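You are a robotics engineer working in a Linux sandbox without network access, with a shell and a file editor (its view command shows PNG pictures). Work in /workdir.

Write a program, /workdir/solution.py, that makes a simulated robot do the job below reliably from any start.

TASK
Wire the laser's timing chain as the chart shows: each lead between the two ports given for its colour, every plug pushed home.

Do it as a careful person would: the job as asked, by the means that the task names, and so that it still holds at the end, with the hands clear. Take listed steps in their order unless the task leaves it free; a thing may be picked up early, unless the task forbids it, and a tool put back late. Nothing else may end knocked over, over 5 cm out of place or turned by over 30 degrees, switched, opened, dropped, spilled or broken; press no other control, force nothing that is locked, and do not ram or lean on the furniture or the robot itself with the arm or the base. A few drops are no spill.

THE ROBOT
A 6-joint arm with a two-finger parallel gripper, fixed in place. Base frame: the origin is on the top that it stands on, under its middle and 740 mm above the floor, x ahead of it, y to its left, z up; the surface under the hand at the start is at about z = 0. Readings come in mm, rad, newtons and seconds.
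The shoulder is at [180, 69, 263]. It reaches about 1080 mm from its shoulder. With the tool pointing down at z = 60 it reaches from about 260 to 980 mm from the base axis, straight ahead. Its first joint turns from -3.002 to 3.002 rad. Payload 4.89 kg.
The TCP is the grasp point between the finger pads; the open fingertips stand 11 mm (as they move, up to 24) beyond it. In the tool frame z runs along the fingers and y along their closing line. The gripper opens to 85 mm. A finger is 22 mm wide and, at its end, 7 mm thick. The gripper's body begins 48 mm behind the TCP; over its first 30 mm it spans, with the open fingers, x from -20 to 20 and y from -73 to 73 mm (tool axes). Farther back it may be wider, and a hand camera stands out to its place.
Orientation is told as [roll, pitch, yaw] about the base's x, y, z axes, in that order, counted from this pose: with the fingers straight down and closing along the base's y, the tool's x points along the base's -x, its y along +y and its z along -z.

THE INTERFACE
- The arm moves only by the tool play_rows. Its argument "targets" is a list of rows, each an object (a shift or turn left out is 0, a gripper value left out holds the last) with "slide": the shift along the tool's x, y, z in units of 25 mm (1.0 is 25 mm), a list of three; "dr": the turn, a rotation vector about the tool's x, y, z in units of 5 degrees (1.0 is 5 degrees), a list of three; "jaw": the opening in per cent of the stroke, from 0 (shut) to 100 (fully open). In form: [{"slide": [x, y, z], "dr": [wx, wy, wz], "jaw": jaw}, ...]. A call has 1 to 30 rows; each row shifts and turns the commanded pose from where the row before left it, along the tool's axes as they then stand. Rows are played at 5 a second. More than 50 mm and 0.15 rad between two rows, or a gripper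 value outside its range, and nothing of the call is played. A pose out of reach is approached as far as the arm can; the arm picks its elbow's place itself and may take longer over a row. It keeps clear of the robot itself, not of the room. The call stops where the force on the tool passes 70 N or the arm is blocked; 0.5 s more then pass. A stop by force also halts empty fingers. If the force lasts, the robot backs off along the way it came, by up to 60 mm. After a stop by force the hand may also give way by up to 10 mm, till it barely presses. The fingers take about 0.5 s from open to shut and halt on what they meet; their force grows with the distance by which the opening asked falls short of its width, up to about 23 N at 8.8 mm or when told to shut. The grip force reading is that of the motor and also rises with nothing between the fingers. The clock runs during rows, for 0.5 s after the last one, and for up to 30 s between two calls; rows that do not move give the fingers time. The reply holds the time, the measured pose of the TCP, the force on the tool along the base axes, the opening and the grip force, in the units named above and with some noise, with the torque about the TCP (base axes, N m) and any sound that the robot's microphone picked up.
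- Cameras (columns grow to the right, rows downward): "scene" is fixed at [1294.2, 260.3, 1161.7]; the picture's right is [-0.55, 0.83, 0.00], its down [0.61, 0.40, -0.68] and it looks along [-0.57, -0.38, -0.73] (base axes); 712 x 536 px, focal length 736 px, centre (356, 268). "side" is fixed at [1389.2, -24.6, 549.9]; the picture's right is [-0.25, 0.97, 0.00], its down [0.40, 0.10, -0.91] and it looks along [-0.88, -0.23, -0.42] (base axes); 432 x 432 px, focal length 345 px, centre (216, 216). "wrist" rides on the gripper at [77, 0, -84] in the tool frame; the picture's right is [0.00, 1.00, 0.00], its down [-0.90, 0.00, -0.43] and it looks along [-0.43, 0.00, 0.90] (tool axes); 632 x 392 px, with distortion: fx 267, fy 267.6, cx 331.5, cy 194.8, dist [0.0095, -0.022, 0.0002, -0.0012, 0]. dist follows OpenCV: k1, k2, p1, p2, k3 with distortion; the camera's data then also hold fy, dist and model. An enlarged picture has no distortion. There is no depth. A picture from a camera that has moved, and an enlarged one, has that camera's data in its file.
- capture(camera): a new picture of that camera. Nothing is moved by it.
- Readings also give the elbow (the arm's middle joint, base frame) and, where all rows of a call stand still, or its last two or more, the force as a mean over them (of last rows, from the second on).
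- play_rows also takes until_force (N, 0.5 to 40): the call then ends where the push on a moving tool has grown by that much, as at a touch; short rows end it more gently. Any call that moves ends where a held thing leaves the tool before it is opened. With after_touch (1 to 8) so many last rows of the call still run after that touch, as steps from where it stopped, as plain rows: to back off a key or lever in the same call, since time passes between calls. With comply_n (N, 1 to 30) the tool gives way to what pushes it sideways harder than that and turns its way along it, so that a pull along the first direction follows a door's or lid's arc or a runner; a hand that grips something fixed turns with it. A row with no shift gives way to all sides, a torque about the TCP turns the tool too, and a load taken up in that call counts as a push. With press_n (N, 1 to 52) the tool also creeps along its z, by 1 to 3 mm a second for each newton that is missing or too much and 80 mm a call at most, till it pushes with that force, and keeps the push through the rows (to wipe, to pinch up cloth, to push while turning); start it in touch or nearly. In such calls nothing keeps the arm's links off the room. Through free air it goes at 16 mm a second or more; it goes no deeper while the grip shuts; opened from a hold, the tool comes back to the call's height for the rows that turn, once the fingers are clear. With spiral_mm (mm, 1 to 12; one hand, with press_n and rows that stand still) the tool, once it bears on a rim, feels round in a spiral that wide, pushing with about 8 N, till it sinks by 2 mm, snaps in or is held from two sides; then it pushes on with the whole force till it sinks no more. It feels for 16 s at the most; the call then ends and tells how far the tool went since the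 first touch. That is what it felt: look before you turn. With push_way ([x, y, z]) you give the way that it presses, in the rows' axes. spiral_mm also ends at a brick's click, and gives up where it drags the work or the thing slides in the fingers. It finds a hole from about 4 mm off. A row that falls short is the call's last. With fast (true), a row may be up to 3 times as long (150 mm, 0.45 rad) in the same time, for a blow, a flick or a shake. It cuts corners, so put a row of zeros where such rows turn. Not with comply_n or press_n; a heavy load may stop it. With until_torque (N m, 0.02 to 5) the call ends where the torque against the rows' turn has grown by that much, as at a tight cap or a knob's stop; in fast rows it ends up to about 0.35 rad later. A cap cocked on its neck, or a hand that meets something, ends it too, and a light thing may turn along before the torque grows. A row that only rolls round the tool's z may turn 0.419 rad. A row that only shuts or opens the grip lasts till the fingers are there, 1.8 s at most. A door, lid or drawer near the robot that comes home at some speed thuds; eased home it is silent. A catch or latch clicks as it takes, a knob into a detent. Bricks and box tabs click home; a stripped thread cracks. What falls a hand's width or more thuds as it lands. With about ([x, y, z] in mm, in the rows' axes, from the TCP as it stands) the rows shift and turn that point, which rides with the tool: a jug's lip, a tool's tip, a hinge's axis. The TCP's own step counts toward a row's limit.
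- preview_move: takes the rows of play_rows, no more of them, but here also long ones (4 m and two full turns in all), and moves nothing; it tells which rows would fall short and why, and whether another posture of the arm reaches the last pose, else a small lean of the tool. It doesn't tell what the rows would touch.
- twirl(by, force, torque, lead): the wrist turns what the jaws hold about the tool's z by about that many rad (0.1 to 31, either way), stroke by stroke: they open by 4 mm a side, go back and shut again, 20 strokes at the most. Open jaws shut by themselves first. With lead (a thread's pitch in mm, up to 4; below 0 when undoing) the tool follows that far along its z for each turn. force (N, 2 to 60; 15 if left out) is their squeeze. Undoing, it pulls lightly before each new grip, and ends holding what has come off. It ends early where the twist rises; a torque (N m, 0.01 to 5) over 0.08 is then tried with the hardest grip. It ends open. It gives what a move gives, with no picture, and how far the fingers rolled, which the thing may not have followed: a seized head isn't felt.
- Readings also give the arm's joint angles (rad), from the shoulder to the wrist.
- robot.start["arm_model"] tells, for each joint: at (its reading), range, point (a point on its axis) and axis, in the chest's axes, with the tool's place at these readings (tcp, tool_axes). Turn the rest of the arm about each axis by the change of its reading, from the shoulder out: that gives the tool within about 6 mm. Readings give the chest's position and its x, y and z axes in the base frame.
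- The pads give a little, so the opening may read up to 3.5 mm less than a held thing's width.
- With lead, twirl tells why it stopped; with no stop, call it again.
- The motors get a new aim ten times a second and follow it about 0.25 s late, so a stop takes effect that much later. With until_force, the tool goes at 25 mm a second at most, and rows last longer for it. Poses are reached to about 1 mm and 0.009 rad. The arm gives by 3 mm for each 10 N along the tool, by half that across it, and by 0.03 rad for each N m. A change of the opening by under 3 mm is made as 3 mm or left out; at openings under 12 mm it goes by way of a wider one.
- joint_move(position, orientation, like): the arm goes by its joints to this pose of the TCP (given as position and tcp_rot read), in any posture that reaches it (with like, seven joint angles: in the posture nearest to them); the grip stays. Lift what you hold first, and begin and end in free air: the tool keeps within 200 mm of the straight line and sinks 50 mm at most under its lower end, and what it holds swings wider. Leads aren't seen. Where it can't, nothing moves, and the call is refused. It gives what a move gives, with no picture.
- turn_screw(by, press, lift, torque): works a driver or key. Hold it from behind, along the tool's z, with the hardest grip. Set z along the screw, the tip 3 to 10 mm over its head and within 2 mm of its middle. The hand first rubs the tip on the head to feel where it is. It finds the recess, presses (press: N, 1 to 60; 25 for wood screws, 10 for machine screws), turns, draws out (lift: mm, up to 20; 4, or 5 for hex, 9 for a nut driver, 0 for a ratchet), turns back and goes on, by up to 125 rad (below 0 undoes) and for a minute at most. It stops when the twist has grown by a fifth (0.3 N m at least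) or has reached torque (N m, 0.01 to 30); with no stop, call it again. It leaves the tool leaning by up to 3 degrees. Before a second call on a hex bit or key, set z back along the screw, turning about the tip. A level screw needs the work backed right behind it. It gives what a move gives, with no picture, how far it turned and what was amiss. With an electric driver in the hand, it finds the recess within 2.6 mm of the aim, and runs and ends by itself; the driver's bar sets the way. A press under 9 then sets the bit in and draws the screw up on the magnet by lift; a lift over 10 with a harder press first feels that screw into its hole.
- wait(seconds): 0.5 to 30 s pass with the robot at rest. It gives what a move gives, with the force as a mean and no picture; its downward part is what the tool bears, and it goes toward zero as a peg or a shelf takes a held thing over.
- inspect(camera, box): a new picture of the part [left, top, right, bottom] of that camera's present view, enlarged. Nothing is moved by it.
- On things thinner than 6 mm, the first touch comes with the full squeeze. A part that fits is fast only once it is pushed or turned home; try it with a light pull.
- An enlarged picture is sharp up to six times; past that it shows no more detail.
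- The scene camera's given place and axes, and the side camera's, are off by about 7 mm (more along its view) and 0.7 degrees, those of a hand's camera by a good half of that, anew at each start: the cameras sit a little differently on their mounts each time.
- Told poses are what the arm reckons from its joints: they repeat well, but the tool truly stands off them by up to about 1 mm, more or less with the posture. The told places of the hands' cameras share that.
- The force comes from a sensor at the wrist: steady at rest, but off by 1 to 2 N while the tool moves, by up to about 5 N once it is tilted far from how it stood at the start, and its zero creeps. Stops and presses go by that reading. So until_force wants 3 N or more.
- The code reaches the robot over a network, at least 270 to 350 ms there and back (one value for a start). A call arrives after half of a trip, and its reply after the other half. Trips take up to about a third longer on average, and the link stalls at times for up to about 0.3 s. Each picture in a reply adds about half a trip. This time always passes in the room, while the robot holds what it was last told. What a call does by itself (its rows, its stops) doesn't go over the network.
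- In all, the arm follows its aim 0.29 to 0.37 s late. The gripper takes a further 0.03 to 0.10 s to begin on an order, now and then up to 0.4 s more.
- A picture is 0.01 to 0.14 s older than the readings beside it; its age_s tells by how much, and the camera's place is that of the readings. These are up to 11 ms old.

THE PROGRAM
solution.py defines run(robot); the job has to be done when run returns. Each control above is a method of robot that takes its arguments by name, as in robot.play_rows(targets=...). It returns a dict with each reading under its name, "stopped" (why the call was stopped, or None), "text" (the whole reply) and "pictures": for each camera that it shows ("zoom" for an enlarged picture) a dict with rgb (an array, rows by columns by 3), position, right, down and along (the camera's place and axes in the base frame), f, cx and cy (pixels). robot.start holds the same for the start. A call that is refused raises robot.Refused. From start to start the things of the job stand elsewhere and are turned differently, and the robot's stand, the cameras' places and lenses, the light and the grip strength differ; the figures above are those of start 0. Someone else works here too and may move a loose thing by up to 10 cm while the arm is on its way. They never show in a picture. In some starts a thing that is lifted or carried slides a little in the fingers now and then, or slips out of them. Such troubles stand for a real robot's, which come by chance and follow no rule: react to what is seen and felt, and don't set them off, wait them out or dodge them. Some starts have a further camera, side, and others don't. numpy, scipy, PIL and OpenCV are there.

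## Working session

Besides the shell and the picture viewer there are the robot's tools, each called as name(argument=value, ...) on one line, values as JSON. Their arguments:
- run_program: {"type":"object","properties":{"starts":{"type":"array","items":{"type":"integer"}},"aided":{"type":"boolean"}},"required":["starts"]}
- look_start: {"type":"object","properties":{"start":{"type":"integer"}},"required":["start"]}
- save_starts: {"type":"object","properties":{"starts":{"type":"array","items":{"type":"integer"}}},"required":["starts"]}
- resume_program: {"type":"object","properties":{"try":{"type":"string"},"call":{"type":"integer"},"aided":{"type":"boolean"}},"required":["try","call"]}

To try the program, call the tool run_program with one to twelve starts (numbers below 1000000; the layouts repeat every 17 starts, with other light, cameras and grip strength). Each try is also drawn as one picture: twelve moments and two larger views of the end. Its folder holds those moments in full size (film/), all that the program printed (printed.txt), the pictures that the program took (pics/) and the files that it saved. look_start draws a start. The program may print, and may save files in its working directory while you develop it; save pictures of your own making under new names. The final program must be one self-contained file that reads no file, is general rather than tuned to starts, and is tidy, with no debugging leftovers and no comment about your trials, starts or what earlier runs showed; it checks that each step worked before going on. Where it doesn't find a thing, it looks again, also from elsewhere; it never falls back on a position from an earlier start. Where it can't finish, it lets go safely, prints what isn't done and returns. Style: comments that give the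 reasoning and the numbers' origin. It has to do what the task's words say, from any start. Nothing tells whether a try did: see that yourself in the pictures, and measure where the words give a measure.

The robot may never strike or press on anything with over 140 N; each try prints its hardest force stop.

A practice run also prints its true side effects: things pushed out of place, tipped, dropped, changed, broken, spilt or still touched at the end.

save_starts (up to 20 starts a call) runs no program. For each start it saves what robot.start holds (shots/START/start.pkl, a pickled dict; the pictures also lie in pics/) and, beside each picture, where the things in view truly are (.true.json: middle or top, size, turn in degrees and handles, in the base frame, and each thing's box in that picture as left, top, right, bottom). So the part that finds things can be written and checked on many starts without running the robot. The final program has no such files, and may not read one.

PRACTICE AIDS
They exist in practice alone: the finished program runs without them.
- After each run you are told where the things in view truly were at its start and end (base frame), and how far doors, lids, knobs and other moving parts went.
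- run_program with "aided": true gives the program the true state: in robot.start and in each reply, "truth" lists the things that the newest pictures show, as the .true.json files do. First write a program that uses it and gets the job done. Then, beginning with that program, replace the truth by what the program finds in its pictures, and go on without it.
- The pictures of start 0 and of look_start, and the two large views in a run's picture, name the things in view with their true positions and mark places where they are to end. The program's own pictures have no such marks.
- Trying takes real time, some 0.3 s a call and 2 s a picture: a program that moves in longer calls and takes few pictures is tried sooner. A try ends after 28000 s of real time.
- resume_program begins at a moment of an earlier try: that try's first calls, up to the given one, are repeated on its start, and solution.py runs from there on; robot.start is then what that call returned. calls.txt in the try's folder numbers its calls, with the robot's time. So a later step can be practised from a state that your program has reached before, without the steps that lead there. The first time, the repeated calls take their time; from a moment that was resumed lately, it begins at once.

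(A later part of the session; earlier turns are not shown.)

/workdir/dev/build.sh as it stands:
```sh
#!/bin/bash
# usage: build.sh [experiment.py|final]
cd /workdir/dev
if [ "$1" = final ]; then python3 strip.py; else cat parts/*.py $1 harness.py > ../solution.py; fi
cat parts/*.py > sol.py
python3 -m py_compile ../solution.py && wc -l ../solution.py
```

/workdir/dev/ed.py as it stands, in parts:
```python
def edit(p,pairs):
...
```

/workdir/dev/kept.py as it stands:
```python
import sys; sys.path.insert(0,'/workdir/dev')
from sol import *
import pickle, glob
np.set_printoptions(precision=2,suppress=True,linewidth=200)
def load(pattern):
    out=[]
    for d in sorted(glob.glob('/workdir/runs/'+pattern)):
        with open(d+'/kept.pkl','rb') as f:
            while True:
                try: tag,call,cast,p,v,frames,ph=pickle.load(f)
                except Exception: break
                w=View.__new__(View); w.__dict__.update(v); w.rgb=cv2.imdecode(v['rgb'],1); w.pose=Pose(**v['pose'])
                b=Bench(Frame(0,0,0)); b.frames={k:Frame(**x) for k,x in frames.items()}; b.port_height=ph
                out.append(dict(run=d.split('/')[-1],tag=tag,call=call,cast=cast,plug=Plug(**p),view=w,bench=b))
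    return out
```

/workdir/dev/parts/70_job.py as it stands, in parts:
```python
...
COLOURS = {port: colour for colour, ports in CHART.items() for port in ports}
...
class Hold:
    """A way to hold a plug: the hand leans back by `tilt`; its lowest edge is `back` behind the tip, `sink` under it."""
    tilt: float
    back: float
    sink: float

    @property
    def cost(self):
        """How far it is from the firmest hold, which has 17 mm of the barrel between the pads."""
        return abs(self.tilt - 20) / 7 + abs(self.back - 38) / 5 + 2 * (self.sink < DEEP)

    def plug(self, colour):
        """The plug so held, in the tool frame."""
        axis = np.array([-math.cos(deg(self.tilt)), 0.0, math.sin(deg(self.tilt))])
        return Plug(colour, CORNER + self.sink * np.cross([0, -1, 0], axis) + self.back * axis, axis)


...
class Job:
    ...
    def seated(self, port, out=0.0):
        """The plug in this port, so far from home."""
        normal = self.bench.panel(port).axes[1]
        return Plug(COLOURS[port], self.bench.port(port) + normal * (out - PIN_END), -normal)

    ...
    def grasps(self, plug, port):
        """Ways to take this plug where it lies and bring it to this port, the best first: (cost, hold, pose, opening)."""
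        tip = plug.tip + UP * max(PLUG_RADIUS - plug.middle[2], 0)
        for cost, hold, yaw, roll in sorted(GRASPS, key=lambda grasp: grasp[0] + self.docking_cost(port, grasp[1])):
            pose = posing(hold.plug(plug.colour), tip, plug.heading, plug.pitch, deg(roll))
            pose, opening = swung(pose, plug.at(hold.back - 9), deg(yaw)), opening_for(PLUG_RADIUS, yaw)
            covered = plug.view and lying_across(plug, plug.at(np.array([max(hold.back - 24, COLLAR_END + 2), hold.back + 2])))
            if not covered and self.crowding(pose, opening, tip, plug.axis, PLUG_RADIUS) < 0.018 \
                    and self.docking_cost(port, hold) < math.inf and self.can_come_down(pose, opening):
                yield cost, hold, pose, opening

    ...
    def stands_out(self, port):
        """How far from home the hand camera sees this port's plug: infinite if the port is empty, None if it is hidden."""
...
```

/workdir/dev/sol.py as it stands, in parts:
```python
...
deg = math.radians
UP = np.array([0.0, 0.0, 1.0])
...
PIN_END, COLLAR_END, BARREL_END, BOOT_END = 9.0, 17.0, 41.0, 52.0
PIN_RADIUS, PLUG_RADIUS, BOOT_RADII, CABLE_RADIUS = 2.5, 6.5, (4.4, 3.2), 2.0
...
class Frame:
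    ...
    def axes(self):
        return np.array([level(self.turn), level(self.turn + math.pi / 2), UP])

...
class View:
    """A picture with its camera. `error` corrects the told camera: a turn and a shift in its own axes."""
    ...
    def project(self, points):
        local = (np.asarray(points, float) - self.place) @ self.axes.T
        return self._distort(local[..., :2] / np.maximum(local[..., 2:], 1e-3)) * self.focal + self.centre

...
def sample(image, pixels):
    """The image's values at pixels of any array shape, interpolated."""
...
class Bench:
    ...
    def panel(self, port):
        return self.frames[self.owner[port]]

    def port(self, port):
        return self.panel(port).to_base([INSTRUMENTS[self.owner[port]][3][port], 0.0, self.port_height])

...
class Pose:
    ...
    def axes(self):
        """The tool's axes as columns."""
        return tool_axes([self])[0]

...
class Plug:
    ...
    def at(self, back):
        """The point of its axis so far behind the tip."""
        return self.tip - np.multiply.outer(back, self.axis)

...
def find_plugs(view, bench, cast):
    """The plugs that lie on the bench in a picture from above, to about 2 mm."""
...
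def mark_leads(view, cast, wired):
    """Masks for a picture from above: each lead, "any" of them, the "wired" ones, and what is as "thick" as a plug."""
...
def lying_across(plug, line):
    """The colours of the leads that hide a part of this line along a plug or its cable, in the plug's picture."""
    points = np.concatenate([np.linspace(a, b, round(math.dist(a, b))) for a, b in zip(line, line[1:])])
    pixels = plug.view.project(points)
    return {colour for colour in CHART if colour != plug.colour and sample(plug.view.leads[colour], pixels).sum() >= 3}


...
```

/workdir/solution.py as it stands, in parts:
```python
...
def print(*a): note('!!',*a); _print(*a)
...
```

run_program(starts=[4016,4033,4050,4067,4084,4036], aided=true)

```text
start 4016: the program ran to its end; ended at 1059 s after 538 calls; force stops 0; side effects: none; picture: runs/042_start4016/film.png
truly, at the start (base frame, mm): green lead middle [505.0, -556.0, 3.0]; green plug middle [432.0, -413.0, 7.0], turned -135.0 degrees; green plug middle [397.0, -438.0, 7.0], turned 24.0 degrees; white lead middle [198.0, -111.0, 3.0]; white plug middle [288.0, -243.0, 7.0], turned 36.0 degrees; white plug middle [250.0, -262.0, 7.0], turned -162.0 degrees; red lead middle [297.0, -598.0, 3.0]; red plug middle [241.0, -444.0, 6.0], turned 26.0 degrees; red plug middle [205.0, -471.0, 6.0], turned 26.0 degrees; orange lead middle [111.0, -240.0, 3.0]; orange plug middle [232.0, -345.0, 7.0], turned 50.0 degrees; orange plug middle [199.0, -374.0, 7.0], turned -148.0 degrees; yellow lead middle [325.0, -775.0, 3.0]; yellow plug middle [309.0, -615.0, 7.0], turned 7.0 degrees; yellow plug middle [266.0, -626.0, 7.0], turned -133.0 degrees; blue lead middle [-44.0, -316.0, 3.0]
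truly, at the end (base frame, mm): green lead middle [208.0, -431.0, 21.0]; green plug middle [58.0, -465.0, 40.0], turned 136.0 degrees; green plug middle [182.0, -589.0, 40.0], turned 1.0 degrees; white lead middle [31.0, -334.0, 18.0]; white plug middle [-94.0, -313.0, 40.0], turned -43.0 degrees; white plug middle [118.0, -525.0, 40.0], turned 134.0 degrees; red lead middle [408.0, -696.0, 16.0]; red plug middle [373.0, -780.0, 40.0], turned 133.0 degrees; red plug middle [246.0, -653.0, 40.0], turned 130.0 degrees; orange lead middle [92.0, -280.0, 17.0]; orange plug middle [15.0, -423.0, 40.0], turned -35.0 degrees; orange plug middle [-55.0, -352.0, 40.0], turned -44.0 degrees; yellow lead middle [330.0, -712.0, 10.0]; yellow plug middle [330.0, -738.0, 40.0], turned -42.0 degrees; yellow plug middle [213.0, -621.0, 40.0], turned 136.0 degrees; blue lead middle [48.0, -355.0, 16.0]
yellow lead to B: the fingers came down on something
All twelve plugs are home.
real 828 s, cpu 118 s

start 4033: the program ran to its end; ended at 1003 s after 503 calls; force stops 0; side effects: none; picture: runs/042_start4033/film.png
truly, at the start (base frame, mm): green lead middle [505.0, -556.0, 3.0]; green plug middle [432.0, -413.0, 7.0], turned -135.0 degrees; green plug middle [397.0, -438.0, 7.0], turned 24.0 degrees; white lead middle [198.0, -111.0, 3.0]; white plug middle [288.0, -243.0, 7.0], turned 36.0 degrees; white plug middle [250.0, -262.0, 7.0], turned -162.0 degrees; red lead middle [297.0, -598.0, 3.0]; red plug middle [241.0, -444.0, 6.0], turned 26.0 degrees; red plug middle [205.0, -471.0, 6.0], turned 26.0 degrees; orange lead middle [111.0, -240.0, 3.0]; orange plug middle [232.0, -345.0, 7.0], turned 50.0 degrees; orange plug middle [199.0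, -374.0, 7.0], turned -148.0 degrees; yellow lead middle [325.0, -775.0, 3.0]; yellow plug middle [309.0, -615.0, 7.0], turned 7.0 degrees; yellow plug middle [266.0, -626.0, 7.0], turned -133.0 degrees; blue lead middle [-44.0, -316.0, 3.0]
truly, at the end (base frame, mm): green lead middle [224.0, -439.0, 23.0]; green plug middle [58.0, -466.0, 40.0], turned -19.0 degrees; green plug middle [182.0, -589.0, 40.0], turned -10.0 degrees; white lead middle [85.0, -346.0, 20.0]; white plug middle [-94.0, -314.0, 40.0], turned -45.0 degrees; white plug middle [118.0, -525.0, 40.0], turned 134.0 degrees; red lead middle [408.0, -696.0, 16.0]; red plug middle [373.0, -780.0, 39.0], turned 125.0 degrees; red plug middle [246.0, -653.0, 40.0], turned 129.0 degrees; orange lead middle [90.0, -286.0, 15.0]; orange plug middle [-55.0, -353.0, 40.0], turned -45.0 degrees; orange plug middle [15.0, -423.0, 40.0], turned -39.0 degrees; yellow lead middle [339.0, -713.0, 10.0]; yellow plug middle [330.0, -738.0, 40.0], turned 134.0 degrees; yellow plug middle [214.0, -621.0, 40.0], turned -45.0 degrees; blue lead middle [35.0, -364.0, 15.0]
All twelve plugs are home.
real 787 s, cpu 100 s

start 4050: the program ran to its end; ended at 1125 s after 562 calls; force stops 0; side effects: none; picture: runs/042_start4050/film.png
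truly, at the start (base frame, mm): green lead middle [505.0, -556.0, 3.0]; green plug middle [432.0, -413.0, 7.0], turned -135.0 degrees; green plug middle [397.0, -438.0, 7.0], turned 24.0 degrees; white lead middle [198.0, -111.0, 3.0]; white plug middle [288.0, -243.0, 7.0], turned 36.0 degrees; white plug middle [250.0, -262.0, 7.0], turned -162.0 degrees; red lead middle [297.0, -598.0, 3.0]; red plug middle [241.0, -444.0, 6.0], turned 26.0 degrees; red plug middle [205.0, -471.0, 6.0], turned 26.0 degrees; orange lead middle [111.0, -240.0, 3.0]; orange plug middle [232.0, -345.0, 7.0], turned 50.0 degrees; orange plug middle [199.0, -374.0, 7.0], turned -148.0 degrees; yellow lead middle [325.0, -775.0, 3.0]; yellow plug middle [309.0, -615.0, 7.0], turned 7.0 degrees; yellow plug middle [266.0, -626.0, 7.0], turned -133.0 degrees; blue lead middle [-44.0, -316.0, 3.0]
truly, at the end (base frame, mm): green lead middle [218.0, -431.0, 20.0]; green plug middle [58.0, -466.0, 40.0], turned 143.0 degrees; green plug middle [182.0, -589.0, 40.0], turned 112.0 degrees; white lead middle [88.0, -343.0, 16.0]; white plug middle [-94.0, -314.0, 40.0], turned -45.0 degrees; white plug middle [118.0, -526.0, 40.0], turned 135.0 degrees; red lead middle [409.0, -698.0, 16.0]; red plug middle [373.0, -780.0, 40.0], turned 132.0 degrees; red plug middle [246.0, -653.0, 40.0], turned 132.0 degrees; orange lead middle [82.0, -279.0, 16.0]; orange plug middle [16.0, -423.0, 40.0], turned -46.0 degrees; orange plug middle [-55.0, -353.0, 40.0], turned 134.0 degrees; yellow lead middle [331.0, -714.0, 10.0]; yellow plug middle [330.0, -738.0, 40.0], turned 120.0 degrees; yellow plug middle [213.0, -621.0, 40.0], turned 136.0 degrees; blue lead middle [54.0, -352.0, 17.0]
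orange lead to MONITOR: the fingers came down on something
All twelve plugs are home.
real 885 s, cpu 121 s

start 4067: the program ran to its end; ended at 1190 s after 574 calls; force stops 0; side effects: none; picture: runs/042_start4067/film.png
truly, at the start (base frame, mm): green lead middle [505.0, -556.0, 3.0]; green plug middle [432.0, -414.0, 7.0], turned -135.0 degrees; green plug middle [397.0, -438.0, 7.0], turned 24.0 degrees; white lead middle [198.0, -111.0, 3.0]; white plug middle [288.0, -243.0, 7.0], turned 36.0 degrees; white plug middle [250.0, -262.0, 7.0], turned -162.0 degrees; red lead middle [297.0, -598.0, 3.0]; red plug middle [241.0, -444.0, 6.0], turned 26.0 degrees; red plug middle [205.0, -471.0, 6.0], turned 26.0 degrees; orange lead middle [111.0, -240.0, 3.0]; orange plug middle [232.0, -345.0, 7.0], turned 50.0 degrees; orange plug middle [199.0, -374.0, 7.0], turned -148.0 degrees; yellow lead middle [325.0, -775.0, 3.0]; yellow plug middle [309.0, -615.0, 7.0], turned 7.0 degrees; yellow plug middle [266.0, -626.0, 7.0], turned -133.0 degrees; blue lead middle [-45.0, -316.0, 3.0]
truly, at the end (base frame, mm): green lead middle [211.0, -430.0, 19.0]; green plug middle [58.0, -466.0, 40.0], turned 137.0 degrees; green plug middle [181.0, -589.0, 40.0], turned 42.0 degrees; white lead middle [86.0, -344.0, 17.0]; white plug middle [-94.0, -314.0, 40.0], turned -44.0 degrees; white plug middle [118.0, -526.0, 40.0], turned 134.0 degrees; red lead middle [408.0, -698.0, 16.0]; red plug middle [372.0, -780.0, 40.0], turned 132.0 degrees; red plug middle [245.0, -653.0, 40.0], turned -39.0 degrees; orange lead middle [55.0, -265.0, 14.0]; orange plug middle [-55.0, -352.0, 40.0], turned -44.0 degrees; orange plug middle [15.0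, -423.0, 40.0], turned -38.0 degrees; yellow lead middle [329.0, -713.0, 10.0]; yellow plug middle [330.0, -738.0, 40.0], turned 0.0 degrees; yellow plug middle [213.0, -621.0, 40.0], turned 136.0 degrees; blue lead middle [63.0, -359.0, 14.0]
yellow lead to B: the fingers came down on something
blue lead to TRIG: the lead is caught
orange lead to CH 1: the fingers came down on something
All twelve plugs are home.
real 927 s, cpu 122 s

start 4084: the program ran to its end; ended at 1219 s after 621 calls; force stops 0; side effects: none; picture: runs/042_start4084/film.png
truly, at the start (base frame, mm): green lead middle [505.0, -556.0, 3.0]; green plug middle [432.0, -414.0, 7.0], turned -135.0 degrees; green plug middle [397.0, -438.0, 7.0], turned 24.0 degrees; white lead middle [198.0, -111.0, 3.0]; white plug middle [288.0, -243.0, 7.0], turned 36.0 degrees; white plug middle [250.0, -262.0, 7.0], turned -162.0 degrees; red lead middle [297.0, -598.0, 3.0]; red plug middle [241.0, -444.0, 6.0], turned 26.0 degrees; red plug middle [205.0, -471.0, 6.0], turned 26.0 degrees; orange lead middle [111.0, -240.0, 3.0]; orange plug middle [232.0, -345.0, 7.0], turned 50.0 degrees; orange plug middle [199.0, -374.0, 7.0], turned -148.0 degrees; yellow lead middle [325.0, -775.0, 3.0]; yellow plug middle [309.0, -615.0, 7.0], turned 7.0 degrees; yellow plug middle [266.0, -626.0, 7.0], turned -133.0 degrees; blue lead middle [-45.0, -316.0, 3.0]
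truly, at the end (base frame, mm): green lead middle [218.0, -499.0, 31.0]; green plug middle [58.0, -466.0, 40.0], turned 133.0 degrees; green plug middle [181.0, -589.0, 40.0], turned 112.0 degrees; white lead middle [91.0, -344.0, 17.0]; white plug middle [-94.0, -314.0, 40.0], turned -45.0 degrees; white plug middle [118.0, -526.0, 40.0], turned 134.0 degrees; red lead middle [408.0, -697.0, 16.0]; red plug middle [373.0, -780.0, 40.0], turned 137.0 degrees; red plug middle [245.0, -653.0, 40.0], turned 130.0 degrees; orange lead middle [96.0, -283.0, 17.0]; orange plug middle [15.0, -423.0, 40.0], turned -41.0 degrees; orange plug middle [-55.0, -353.0, 40.0], turned -45.0 degrees; yellow lead middle [339.0, -714.0, 10.0]; yellow plug middle [330.0, -738.0, 40.0], turned 133.0 degrees; yellow plug middle [213.0, -621.0, 40.0], turned -44.0 degrees; blue lead middle [37.0, -354.0, 18.0]
blue lead to D: the plug doesn't go into the port
blue lead to D: the fingers came down on something
All twelve plugs are home.
real 1011 s, cpu 117 s

start 4036: the program ran to its end; ended at 1119 s after 551 calls; force stops 0; side effects: none; picture: runs/042_start4036/film.png
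truly, at the start (base frame, mm): green lead middle [838.0, -11.0, 3.0]; green plug middle [681.0, 18.0, 7.0], turned -82.0 degrees; green plug middle [679.0, -25.0, 7.0], turned 77.0 degrees; white lead middle [245.0, -24.0, 3.0]; white plug middle [386.0, 59.0, 7.0], turned -79.0 degrees; white plug middle [396.0, 17.0, 7.0], turned 107.0 degrees; red lead middle [622.0, -248.0, 3.0]; red plug middle [468.0, -211.0, 7.0], turned 78.0 degrees; red plug middle [459.0, -253.0, 7.0], turned 34.0 degrees; orange lead middle [317.0, -2.0, 4.0]; orange plug middle [471.0, -51.0, 6.0], turned -113.0 degrees; orange plug middle [449.0, -89.0, 7.0], turned -112.0 degrees; yellow lead middle [815.0, -228.0, 3.0]; yellow plug middle [658.0, -193.0, 7.0], turned -53.0 degrees; yellow plug middle [656.0, -246.0, 7.0], turned 114.0 degrees; blue lead middle [236.0, -205.0, 3.0]
truly, at the end (base frame, mm): green lead middle [406.0, -208.0, 27.0]; green plug middle [370.0, -288.0, 40.0], turned -18.0 degrees; green plug middle [545.0, -288.0, 40.0], turned 22.0 degrees; white lead middle [302.0, -183.0, 19.0]; white plug middle [154.0, -255.0, 40.0], turned -11.0 degrees; white plug middle [455.0, -288.0, 40.0], turned 32.0 degrees; red lead middle [777.0, -239.0, 12.0]; red plug middle [815.0, -288.0, 40.0], turned -1.0 degrees; red plug middle [635.0, -288.0, 40.0], turned 1.0 degrees; orange lead middle [267.0, -146.0, 19.0]; orange plug middle [208.0, -266.0, 40.0], turned -11.0 degrees; orange plug middle [310.0, -288.0, 40.0], turned -1.0 degrees; yellow lead middle [749.0, -222.0, 14.0]; yellow plug middle [755.0, -288.0, 40.0], turned 175.0 degrees; yellow plug middle [590.0, -288.0, 40.0], turned 8.0 degrees; blue lead middle [275.0, -202.0, 18.0]
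orange lead to MONITOR: the lead is caught
All twelve plugs are home.
real 931 s, cpu 115 s
```

```bash
cd /workdir; cp dev/old/final_v34.py solution.py; python3 - <<'EOF'
import json,glob,os
L=[l.split() for l in open('runs/041_start4016/calls.txt')]
pics=sorted(glob.glob('runs/041_start4016/pics/*_zoom.json'),key=lambda f:int(os.path.basename(f).split('_')[0]))
k=0; line=''; t0=0
for n,t,_,name in L:
    t=float(t)
    if name=='inspect':
        j=json.load(open(pics[k])); k+=1
        print(line,f"| {n} t{t:.0f} pic{os.path.basename(pics[k-1])[:3]}",[round(v) for v in j['position']],round(j['f'])); line=''
    else: line+=f" {name[0] if name!='preview_move' else 'v'}{t-t0:.1f}"
    t0=t
print(line)
EOF
```

```text
 p5.0 | 2 t5 pic002 [278, -374, 243] 435
 p2.6 | 4 t8 pic005 [97, -241, 234] 728
 p2.0 | 6 t10 pic007 [169, -310, 237] 659
 p3.5 | 8 t14 pic010 [495, -626, 240] 668
 p2.0 | 10 t17 pic013 [509, -708, 167] 1146
 p2.8 | 12 t20 pic015 [368, -594, 165] 1109
 p2.4 | 14 t22 pic018 [202, -406, 194] 750
 p2.4 | 16 t25 pic020 [257, -510, 256] 642
 p2.8 | 18 t28 pic023 [378, -580, 160] 749
 p2.5 | 20 t31 pic025 [191, -385, 167] 525
 p2.6 | 22 t34 pic028 [195, -440, 145] 1003
 p2.1 | 24 t36 pic030 [135, -341, 165] 1097
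 v1.1 p3.1 | 27 t41 pic034 [36, -224, 247] 1011
 p2.2 v0.4 p2.9 | 31 t47 pic039 [190, -396, 318] 457
 p2.6 | 33 t50 pic041 [330, -538, 319] 457
 p2.4 | 35 t52 pic044 [450, -417, 320] 457
 p2.4 | 37 t55 pic046 [309, -276, 319] 457
 p12.5 | 39 t68 pic049 [343, -637, 318] 457
 v3.4 p4.1 | 42 t76 pic053 [401, -695, 140] 851
 v0.5 p1.3 | 45 t78 pic056 [355, -715, 139] 847
 v0.6 v0.4 v0.3 p1.1 p2.6 p1.4 p1.1 v0.3 p9.2 | 55 t95 pic068 [426, -640, 114] 680
 p2.2 w1.4 p1.5 p1.6 p1.5 p1.6 p1.5 p1.6 p1.5 p1.6 p1.5 p1.6 p1.5 p1.6 p1.5 p1.6 p1.1 p1.8 p2.1 | 75 t126 pic093 [419, -647, 173] 847
 p5.2 | 77 t131 pic095 [294, -648, 319] 457
 v3.5 p4.2 | 80 t139 pic099 [363, -685, 152] 883
 v0.5 p1.1 | 83 t141 pic102 [337, -699, 152] 862
 v1.2 v0.4 v0.3 p1.1 p2.9 p1.1 v0.3 p2.2 p6.1 | 93 t157 pic114 [295, -647, 319] 457
 p7.3 p2.6 p1.4 p1.1 p12.4 p1.4 p2.2 p4.4 | 102 t190 pic125 [440, -649, 318] 457
 p8.7 | 104 t199 pic128 [333, -687, 140] 833
 p1.5 | 106 t201 pic130 [375, -717, 140] 827
 p1.7 p2.6 p1.3 p1.2 p12.6 | 112 t221 pic137 [309, -525, 112] 676
 p2.1 w1.3 p1.6 p1.5 p1.6 p1.5 p1.6 p1.5 p1.6 p1.6 p1.5 p1.6 p1.5 p1.6 p1.5 p1.5 p1.6 p1.2 p1.8 p2.1 | 133 t253 pic160 [303, -529, 171] 848
 p2.2 | 135 t255 pic162 [399, -666, 216] 876
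 p4.7 | 137 t260 pic165 [244, -488, 318] 457
 p5.8 | 139 t266 pic167 [249, -615, 139] 833
 p1.5 | 141 t268 pic169 [291, -587, 140] 833
 p1.5 p2.5 p1.3 p1.2 p10.0 | 147 t285 pic176 [342, -556, 113] 680
 p2.0 w1.4 p1.5 p1.6 p1.5 p1.6 p1.5 p1.5 p1.6 p1.6 p1.5 p1.6 p1.5 p1.6 p1.5 p1.6 p1.6 p1.1 p1.8 p2.2 | 168 t317 pic199 [336, -560, 172] 854
 p4.1 | 170 t322 pic201 [300, -490, 318] 457
 p5.6 | 172 t327 pic204 [295, -615, 139] 819
 p1.5 | 174 t329 pic206 [335, -584, 139] 834
 p1.5 p2.5 p1.4 p1.2 p16.1 | 180 t352 pic213 [469, -684, 112] 680
 p2.1 w1.3 p1.6 p1.5 p1.6 p1.5 p1.6 p1.5 p1.6 p1.5 p1.6 p1.5 p1.6 p1.6 p1.5 p1.6 p1.5 p1.6 p1.1 p1.9 p2.1 | 202 t386 pic236 [462, -690, 172] 847
 p3.1 | 204 t389 pic238 [314, -582, 216] 854
 v2.2 p2.6 | 207 t394 pic242 [44, -352, 319] 457
 v6.3 v0.3 p2.3 p2.6 p1.3 p1.2 p16.8 p1.8 p2.1 p5.5 | 218 t435 pic254 [444, -453, 319] 457
 p4.9 | 220 t440 pic256 [421, -556, 140] 833
 v0.5 p1.4 | 223 t442 pic259 [462, -526, 140] 826
 v0.6 v0.3 v0.3 p1.2 p2.5 p1.4 p1.1 v0.4 p12.7 | 233 t463 pic270 [277, -493, 114] 676
 p2.2 w1.3 p1.5 p1.6 p1.5 p1.6 p1.5 p1.6 p1.6 p1.5 p1.6 p1.5 p1.6 p1.5 p1.6 p1.5 p1.2 p1.8 p2.1 | 253 t494 pic291 [272, -498, 172] 861
 p3.8 | 255 t498 pic293 [477, -427, 318] 457
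 p8.1 | 257 t506 pic296 [408, -450, 140] 898
 p1.5 | 259 t508 pic298 [457, -441, 139] 891
 p1.5 p2.6 p1.3 p1.2 p15.0 p4.5 | 266 t535 pic306 [155, -368, 113] 680
 p2.2 w1.2 p1.6 p1.6 p1.5 p1.6 p1.5 p1.6 p1.5 p1.6 p1.5 p1.6 p1.5 p1.6 p1.5 p1.6 p1.5 p1.2 p1.3 p2.2 | 287 t566 pic328 [148, -374, 173] 862
 p2.2 | 289 t569 pic330 [251, -519, 216] 861
 v1.6 p2.6 | 292 t573 pic333 [62, -312, 318] 457
 p3.1 | 294 t577 pic335 [316, -232, 318] 457
 v0.9 p4.9 | 297 t583 pic338 [225, -211, 140] 898
 p1.5 | 299 t585 pic340 [229, -260, 140] 906
 p1.4 p2.6 p1.3 p1.2 p16.4 | 305 t608 pic347 [245, -460, 113] 680
 p2.2 w1.3 p1.5 p1.6 p1.5 p1.6 p1.5 p1.6 p1.5 p1.6 p1.6 p1.5 p1.5 p1.6 p1.5 p1.6 p1.5 p1.2 p1.7 p2.2 | 326 t640 pic369 [240, -466, 172] 861
 p2.3 | 328 t643 pic371 [189, -395, 319] 457
 p3.1 | 330 t646 pic373 [228, -303, 139] 898
 p1.5 | 332 t648 pic375 [179, -312, 140] 890
 v0.6 p1.2 p2.8 p1.5 p1.3 p2.1 p2.6 | 340 t660 pic384 [209, -358, 319] 457
 p2.9 | 342 t664 pic386 [256, -324, 146] 966
 p1.5 | 344 t665 pic388 [207, -322, 145] 965
 v1.3 p1.2 p2.6 p1.3 p1.2 v0.3 p17.0 | 352 t691 pic397 [10, -237, 74] 698
 v1.0 p1.3 w1.3 p1.6 p1.6 p1.5 p1.6 p1.5 p1.6 p1.5 p1.6 p1.5 p1.6 p1.5 p1.6 p1.1 p1.4 v0.3 p2.2 | 372 t718 pic417 [23, -244, 120] 922
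 p3.3 | 374 t722 pic419 [219, -487, 218] 866
 p4.6 | 376 t727 pic421 [247, -201, 317] 457
 p4.0 | 378 t731 pic424 [273, -156, 159] 914
 v0.4 p1.4 | 381 t733 pic427 [227, -167, 158] 915
 v0.8 v0.3 p1.6 p2.5 p1.4 p1.1 v0.3 p14.4 | 390 t756 pic436 [206, -436, 135] 638
 p1.9 w1.3 p1.6 p1.5 p1.6 p1.5 p1.6 p1.5 p1.6 p1.5 p1.6 p1.5 p1.6 p1.5 p1.6 p1.1 p1.8 p2.2 | 409 t785 pic456 [198, -443, 195] 854
 p3.0 | 411 t788 pic458 [289, -183, 319] 457
 p4.4 | 413 t793 pic460 [283, -202, 140] 860
 p1.5 | 415 t795 pic462 [268, -249, 140] 861
 p1.5 p2.5 p1.4 p1.2 p20.1 p3.2 | 422 t825 pic470 [36, -260, 87] 654
 p1.8 w1.3 p1.6 p1.5 p1.6 p1.5 p1.6 p1.5 p1.6 p1.5 p1.6 p1.5 p1.6 p1.1 p1.4 p2.1 | 439 t850 pic487 [49, -269, 137] 905
 p2.9 | 441 t853 pic489 [186, -454, 217] 861
 p2.9 | 443 t856 pic491 [217, -310, 318] 457
 p3.5 | 445 t860 pic493 [215, -249, 140] 847
 p1.5 | 447 t862 pic495 [170, -269, 139] 854
 p1.5 p2.5 p1.4 p1.1 p10.7 | 453 t880 pic502 [120, -335, 112] 680
 p2.1 w1.3 p1.5 p1.6 p1.5 p1.6 p1.5 p1.6 p1.5 p1.6 p1.5 p1.6 p1.6 p1.5 p1.6 p1.1 p1.8 p2.1 | 472 t908 pic521 [119, -342, 170] 866
 p2.7 | 474 t911 pic523 [232, -292, 320] 457
 p3.6 | 476 t915 pic526 [231, -228, 140] 840
 p1.5 | 478 t917 pic528 [186, -251, 140] 847
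 v0.7 p1.2 p2.5 p1.4 p1.1 v0.4 p14.3 | 486 t939 pic536 [66, -282, 103] 667
 p2.1 w1.3 p1.5 p1.6 p1.5 p1.6 p1.6 p1.5 p1.6 p1.5 p1.6 p1.6 p1.5 p1.5 p1.6 p1.2 p1.3 p2.2 | 505 t968 pic556 [69, -292, 158] 883
 v0.6 p2.0 | 508 t970 pic559 [112, -325, 189] 922
 p3.9 | 510 t975 pic561 [442, -708, 216] 877
 p1.7 | 512 t977 pic563 [398, -668, 217] 876
 p1.9 | 514 t979 pic565 [313, -582, 217] 861
 p1.5 | 516 t981 pic567 [283, -551, 217] 854
 p1.5 | 518 t983 pic569 [251, -520, 216] 861
 p1.7 | 520 t985 pic571 [218, -487, 216] 861
 p1.5 | 522 t986 pic573 [187, -456, 216] 861
 p1.6 | 524 t988 pic575 [127, -394, 216] 861
 v0.7 p1.4 | 527 t991 pic578 [112, -324, 188] 915
 v0.7 p2.0 | 530 t994 pic581 [97, -323, 170] 1146
 v0.8 p2.8 | 533 t998 pic584 [1, -216, 228] 1011
 v1.1 p3.1
```

```bash
cd /workdir; cat > solution.py <<'EOF'
def run(robot):
    print({k: robot.start.get(k) for k in ("clock", "position", "tcp_rot", "ft_force", "grip_width", "stopped")})
    print(robot.start.get("text", "")[:400])
EOF
```

```text
(no output)
```

resume_program(try="041_start4016", call=336)

```text
start 4016: the program ran to its end; ended at 654 s after 0 calls; force stops 1, the hardest at 70 N; side effects: tc blue a is still touched; tc green lead is still touched; picture: runs/043_start4016/film.png
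truly, at the start (base frame, mm): green lead middle [505.0, -556.0, 3.0]; green plug middle [432.0, -413.0, 7.0], turned -135.0 degrees; green plug middle [397.0, -438.0, 7.0], turned 24.0 degrees; white lead middle [198.0, -111.0, 3.0]; white plug middle [288.0, -243.0, 7.0], turned 36.0 degrees; white plug middle [250.0, -262.0, 7.0], turned -162.0 degrees; red lead middle [297.0, -598.0, 3.0]; red plug middle [241.0, -444.0, 6.0], turned 26.0 degrees; red plug middle [205.0, -471.0, 6.0], turned 26.0 degrees; orange lead middle [111.0, -240.0, 3.0]; orange plug middle [232.0, -345.0, 7.0], turned 50.0 degrees; orange plug middle [199.0, -374.0, 7.0], turned -148.0 degrees; yellow lead middle [325.0, -775.0, 3.0]; yellow plug middle [309.0, -615.0, 7.0], turned 7.0 degrees; yellow plug middle [266.0, -626.0, 7.0], turned -133.0 degrees; blue lead middle [-44.0, -316.0, 3.0]
truly, at the end (base frame, mm): green lead middle [210.0, -428.0, 20.0]; green plug middle [58.0, -465.0, 40.0], turned 131.0 degrees; green plug middle [182.0, -589.0, 40.0], turned 45.0 degrees; white lead middle [198.0, -111.0, 3.0]; white plug middle [288.0, -243.0, 7.0], turned 101.0 degrees; white plug middle [250.0, -262.0, 7.0], turned -157.0 degrees; red lead middle [409.0, -697.0, 17.0]; red plug middle [373.0, -780.0, 40.0], turned 136.0 degrees; red plug middle [245.0, -653.0, 40.0], turned 132.0 degrees; orange lead middle [145.0, -223.0, 3.0]; orange plug middle [234.0, -349.0, 7.0], turned -171.0 degrees; orange plug middle [210.0, -373.0, 7.0], turned -165.0 degrees; yellow lead middle [331.0, -712.0, 10.0]; yellow plug middle [330.0, -737.0, 40.0], turned -36.0 degrees; yellow plug middle [213.0, -621.0, 40.0], turned 136.0 degrees; blue lead middle [135.0, -380.0, 9.0]
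{'clock': 654.1, 'position': [195.2, -411.9, 35.5], 'tcp_rot': [-0.002, -0.361, -1.394], 'ft_force': [0.0, 0.7, 1.3], 'grip_width': 0.0, 'stopped': 'stopped in row 1: the force on the tool passed its limit at 70 N (the readings are from after the stop); the commanded pose is now the measured one'}
clock: 654.1
position: [195.2, -411.9, 35.5]
tcp_rot: [-0.002, -0.361, -1.394]
ft_force: [0.0, 0.7, 1.3]
mean force: [0.23, 2.77, 11.33]
ft_torque: [-0.04, 0.05, 0.02]
grip_width: 0.0
gripper_force: 29.9
joint angles: [-1.613, 0.578, 0.0, 2.573, 3.505, 1.496, -0.204]
elbow: [56.8, -231.9, 619.3]
joints allow a turn about the tool's z of: [3.142, -2.793]
chest position: [-0.0, -0.1, 262.9]
chest ax
```

resume_program(try="041_start4016", call=335)

```text
start 4016: the program ran to its end; ended at 653 s after 0 calls; force stops 0; side effects: tc blue a is still touched; tc green lead is still touched; picture: runs/044_start4016/film.png
truly, at the start (base frame, mm): green lead middle [505.0, -556.0, 3.0]; green plug middle [432.0, -413.0, 7.0], turned -135.0 degrees; green plug middle [397.0, -438.0, 7.0], turned 24.0 degrees; white lead middle [198.0, -111.0, 3.0]; white plug middle [288.0, -243.0, 7.0], turned 36.0 degrees; white plug middle [250.0, -262.0, 7.0], turned -162.0 degrees; red lead middle [297.0, -598.0, 3.0]; red plug middle [241.0, -444.0, 6.0], turned 26.0 degrees; red plug middle [205.0, -471.0, 6.0], turned 26.0 degrees; orange lead middle [111.0, -240.0, 3.0]; orange plug middle [232.0, -345.0, 7.0], turned 50.0 degrees; orange plug middle [199.0, -374.0, 7.0], turned -148.0 degrees; yellow lead middle [325.0, -775.0, 3.0]; yellow plug middle [309.0, -615.0, 7.0], turned 7.0 degrees; yellow plug middle [266.0, -626.0, 7.0], turned -133.0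 degrees; blue lead middle [-44.0, -316.0, 3.0]
truly, at the end (base frame, mm): green lead middle [210.0, -428.0, 20.0]; green plug middle [58.0, -465.0, 40.0], turned 131.0 degrees; green plug middle [182.0, -589.0, 40.0], turned 46.0 degrees; white lead middle [198.0, -111.0, 3.0]; white plug middle [288.0, -243.0, 7.0], turned 101.0 degrees; white plug middle [250.0, -262.0, 7.0], turned -157.0 degrees; red lead middle [409.0, -697.0, 17.0]; red plug middle [373.0, -780.0, 40.0], turned 136.0 degrees; red plug middle [245.0, -653.0, 40.0], turned 132.0 degrees; orange lead middle [146.0, -223.0, 3.0]; orange plug middle [234.0, -349.0, 7.0], turned -171.0 degrees; orange plug middle [211.0, -373.0, 7.0], turned 22.0 degrees; yellow lead middle [331.0, -712.0, 10.0]; yellow plug middle [330.0, -737.0, 40.0], turned -36.0 degrees; yellow plug middle [213.0, -621.0, 40.0], turned 136.0 degrees; blue lead middle [135.0, -378.0, 9.0]
{'clock': 652.6, 'position': [195.2, -413.2, 30.3], 'tcp_rot': [-0.002, -0.354, -1.394], 'ft_force': [0.0, -0.9, 2.8], 'grip_width': 19.7, 'stopped': "stopped in row 1: the force on the tool changed by as much as was asked; the commanded pose now lies on the row's line, as far along as the tool got"}
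clock: 652.6
position: [195.2, -413.2, 30.3]
tcp_rot: [-0.002, -0.354, -1.394]
ft_force: [0.0, -0.9, 2.8]
ft_torque: [0.17, 0.02, 0.05]
grip_width: 19.7
gripper_force: 0.2
joint angles: [-1.611, 0.595, 0.0, 2.564, 3.506, 1.497, -0.204]
elbow: [56.8, -237.9, 614.8]
joints allow a turn about the tool's z of: [3.142, -2.793]
chest position: [-0.0, -0.2, 262.9]
chest axes: [[1.0, 0.0, 0.0], [0.0, 1.0,
```

```bash
cd /workdir; python3 - <<'EOF'
import cv2,numpy as np
ims=[cv2.resize(cv2.imread(f'runs/041_start4016/pics/{n}_zoom.png'),(632,392),interpolation=cv2.INTER_AREA) for n in (373,375,386,388)]
cv2.imwrite('dev/m1.png',np.vstack([np.hstack(ims[:2]),np.hstack(ims[2:])]))
EOF
```

```text
(no output)
```

View /workdir/dev/m1.png

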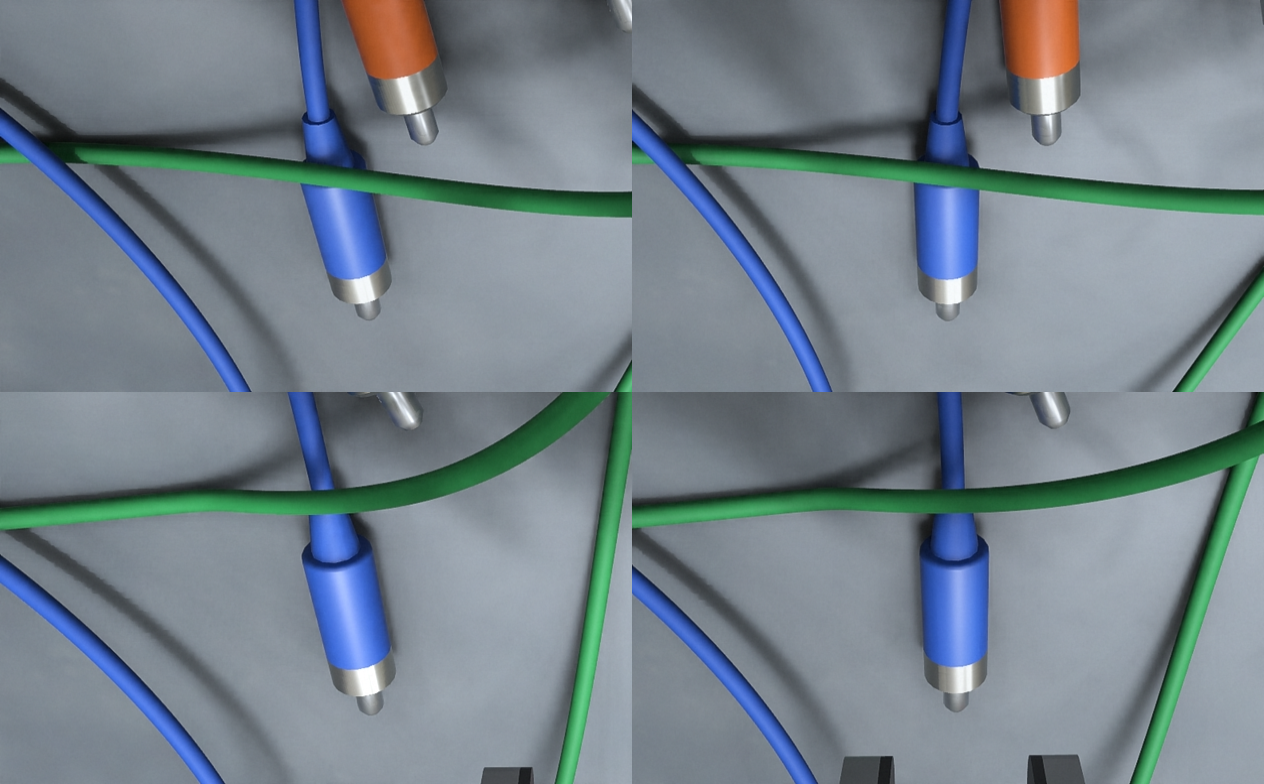

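```bash
cd /workdir/dev; cp old/final_v34.py ../solution.py; cat > t62.py <<'EOF'
import json,cv2,numpy as np,math
from kept import *
import sol
ks=load('042_start4016'); bench=ks[0]['bench']
err=None
for k in ks[:1]:
    v=k['view']; print(k.keys())
    R=v.axes@v.told_axes.T
    err=np.concatenate([Rotation.from_matrix(R).as_rotvec(),(v.place-v.told_place)@v.told_axes.T]); print(err)
j=json.load(open('../runs/041_start4016/pics/371_zoom.json')); j['rgb']=cv2.imread('../runs/041_start4016/pics/371_zoom.png')[...,::-1].copy()
view=View(j,err); cast=ks[0]['cast']
view.leads=mark_leads(view,cast,{'green','red','yellow','blue'})
for p in find_plugs(view,bench,cast):
    if p.colour=='blue':
        print(p.tip,p.heading,p.score)
        for up in (0,8.5):
            print(up,[b for b in range(15,56) if sample(view.leads['green'],view.project(p.at(np.array([float(b)]))+UP*up))[0]])
        for b in (40,41,42,43,44): print(b,lying_across(p,p.at(np.array([19.,b]))))
EOF
python3 t62.py
```

```text
dict_keys(['run', 'tag', 'call', 'cast', 'plug', 'view', 'bench'])
[-0.    0.   -0.01 -1.78  1.34 -9.49]
[ 200.9 -448.1    6.5] -1.4138866533475698 0.965674118040521
0 [42, 43, 44]
8.5 [43, 44]
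40 set()
41 set()
42 set()
43 set()
44 {'green'}
```

```bash
cd /workdir/dev; for r in $(ls ../runs | grep ^042); do echo $r; grep -n "sits" ../runs/$r/notes.txt | tail -13 | cut -c1-90 | awk '{printf "%s %s %s; ", $3,$4,$5}'; echo; done; grep "sits" ../runs/042_start4016/notes.txt | tail -4; grep -n "def stands_out" -A42 parts/70_job.py; cat ed.py
```

```text
042_start4016
CH 1 [; MONITOR [ 0.5; LAMP [ 0.2; Q-SWITCH [ 0.5; A [ 0.; B [ 0.; C [ 0.4; D [ 0.2; E [ 0.3; GATE [ 0.3; MONITOR [0.3 0.1; CH 1 [; CH 2 [0.1; 
042_start4033
CH 1 [; MONITOR [ 0.9; LAMP [ 0.5; Q-SWITCH [ 0.8; A [ 0.1; B [ 0.1; C [ 0.3; D [ 0.1; E [-0.2 -0.2; GATE [ 0.7; MONITOR [ 0.6; CH 1 [; CH 2 [; 
042_start4036
CH 1 [; LAMP [ 0.5; Q-SWITCH [ 0.6; A [ 0.4; B [ 0.2; C [ 0.5; D [ 0.6; E [ 0.1; GATE [ 0.5; MONITOR [ 0.6; CH 1 [; CH 2 [; TRIG [ 0.7; 
042_start4050
CH 1 [; MONITOR [ 0.6; LAMP [ 0.7; Q-SWITCH [ 0.7; A [ 0.7; B [ 1.; C [ 0.4; D [ 0.8; E [ 0.2; GATE [ 0.5; MONITOR [ 0.7; CH 1 [; CH 2 [1.1; 
042_start4067
CH 1 [0.3; MONITOR [-0.1 -0.1; LAMP [ 0.5; Q-SWITCH [ 0.5; A [ 0.3; B [ 0.3; C [ 0.2; D [-0.1 -0.5; E [ 0.3; GATE [ 0.4; MONITOR [ 0.2; CH 1 [; CH 2 [; 
042_start4084
CH 1 [; MONITOR [-0. -0.2; LAMP [-0.1 -0.7; Q-SWITCH [ 0.4; A [-0. -0.3; B [-0.4 -0.3; C [ 0.4; D [ 0.2; E [ 0.3; GATE [ 0.3; MONITOR [0.2 0.2; CH 1 [-0.; CH 2 [0.2; 
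[527]   sits GATE [ 0.3 -1.1  0.6] [1.   1.   1.   0.83 0.85 0.86 0.86]
[530]   sits MONITOR [0.3 0.1 1.5] [1.   1.   1.   0.92 0.77 0.86 1.  ]
[533]   sits CH 1 [ 0.3 -0.1  0.3] [1. 1. 1. 1. 1. 1. 1.]
[536]   sits CH 2 [0.1 0.2 0.8] [1.   0.64 1.   0.92 0.92 1.   1.  ]
646:    def stands_out(self, port):
647-        """How far from home the hand camera sees this port's plug: infinite if the port is empty, None if it is hidden."""
648-        view = self.arm.look([around(place, 14) for place in self.seated(port).at(np.array([5.0, 55.0]))])
649-        self.bench.follow(view, self.bench.owner[port])
650-        home = self.seated(port)
651-        keep("seated", self, view, home)
652-        # A plug that stands out may pass for one that is home if its collar is taken for its barrel, so the best fit counts.
653-        plug = max((fit_plug(self.seated(port, out), [view], self.cast, np.array([4, 1, 0.4, deg(2), deg(1 + out / 2)]))
654-                    for out in (0.0, 4.0, 8.0)), key=lambda plug: plug.score.sum())
655-        note("  sits", port, ((plug.tip - home.tip) @ self.bench.panel(port).axes.T).round(1), plug.score)
656-        # The barrel's sides have to be met, and its front or its rear.
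657-        if plug.score[:2].mean() > 0.4 and max(plug.score[2], plug.score[4:].mean()) > 0.65:
658-            return (home.tip - plug.tip) @ home.axis
659-        return None if self.bench.see_port(view, port, 4) is None else math.inf
660-
661-    def check(self, port, limit, from_here=False):
662-        """What `stands_out` tells of this port. Where that is over the limit or hidden, other sides are tried."""
663-        arm, middle, inward = self.arm, self.seated(port).middle, self.bench.panel(port).inward
664-        outs = [self.stands_out(port)] if from_here else []
665-        for aside, elevation in ((0, 62), (-35, 55), (-65, 50), (25, 60), (-85, 40)):
666-            seen = [out for out in outs if out is not None]
667-            if seen and (seen[-1] < limit or len(seen) > 1):
668-                break
669-            if arm.travel(itertools.islice(arm.viewpoints(middle, inward + deg(aside), deg(elevation), 200, deg(8)), 50), 10):
670-                outs.append(self.stands_out(port))
671-        return min((out for out in outs if out is not None), default=None)
672-
673-    def tend(self, port, limit, from_here=False):
674-        """Look at the plug in this port, and push it again if it stands out by over the limit; True if it didn't."""
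675-        # If no side shows the port, the last push, which was felt to go home, still stands.
676-        first = out = self.check(port, limit, from_here) or 0.0
677-        for allowed in (limit, HOME):
678-            if allowed < out < math.inf:
679-                self.bench.filled.remove(port)
680-                if self.take_seated(port, out):
681-                    self.push(port, out, stuck=20)
682-                    self.let_go()
683-                self.bench.filled.add(port)
684-                out = self.check(port, HOME, from_here=True) or 0.0
685-        self.proud.discard(port)
686-        if out == math.inf:
687-            self.bench.filled.remove(port)
688-        elif out > HOME:
def edit(p,pairs):
    s=open(p).read()
    for a,b in pairs:
        if isinstance(a,tuple):
            i=s.index(a[0]); j=s.index(a[1],i); s=s[:i]+b+s[j:]
        else:
            assert s.count(a)==1,(s.count(a),a); s=s.replace(a,b)
    open(p,'w').write(s)
```

```bash
cd /workdir/dev; grep -n "covered = plug.view" parts/70_job.py; python3 - <<'EOF'
from ed import edit
edit('parts/70_job.py',[
('''            covered = plug.view and lying_across(plug, plug.at(np.array([max(hold.back - 24, COLLAR_END + 2), hold.back + 2])))
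''','''            covered = plug.view and lying_across(plug, plug.at(hold.span))
'''),
('''    def plug(self, colour):
        """The plug so held, in the tool frame."""
''','''    @property
    def span(self):
        """The part of the plug, behind its tip, on which the fingers would trap a cable. They lean back over its top."""
        return np.array([max(self.back - 24, COLLAR_END + 2), self.back + 2 + 2 * PLUG_RADIUS * math.tan(deg(self.tilt))])

    def plug(self, colour):
        """The plug so held, in the tool frame."""
'''),
('''        arm, middle, inward = self.arm, self.seated(port).middle, self.bench.panel(port).inward
        outs = [self.stands_out(port)] if from_here else []
        for aside, elevation in ((0, 62), (-35, 55), (-65, 50), (25, 60), (-85, 40)):
''','''        arm, inward = self.arm, self.bench.panel(port).inward
        outs = [self.stands_out(port)] if from_here else []
        # Where the hand can't get over this port, a view of its nearest neighbour shows it too.
        middles = sorted((self.seated(other).middle for other in COLOURS), key=lambda at: math.dist(at, self.bench.port(port)))
        for middle, (aside, elevation) in itertools.product(middles[:2], ((0, 62), (-35, 55), (-65, 50), (25, 60), (-85, 40))):
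'''),
])
EOF
./build.sh empty.py; awk 'length>128' parts/70_job.py | cut -c1-80
```

```text
279:            covered = plug.view and lying_across(plug, plug.at(np.array([max(hold.back - 24, COLLAR_END + 2), hold.back + 2])))
2026 ../solution.py
        note("costs", {port: round(cost, 1) for port, cost in alone.items() if c
                note("  laying", self.bench.row.to_local(pose.place).round(), "t
        note("  held", ((seen.tip - arm.held.tip) @ np.array([arm.held.axis, [0,
             round(math.degrees(math.asin(seen.axis[2]) - math.asin(arm.held.axi
        note("  push", home, " ".join(f"{d:.1f}/{f:.0f}" for d, f in zip(depths,
            note("  start", ((arm.now.to_base(arm.held.tip) - self.bench.port(po
            note("==", plug.colour, port, row.to_local(plug.middle)[:2].round(),
```

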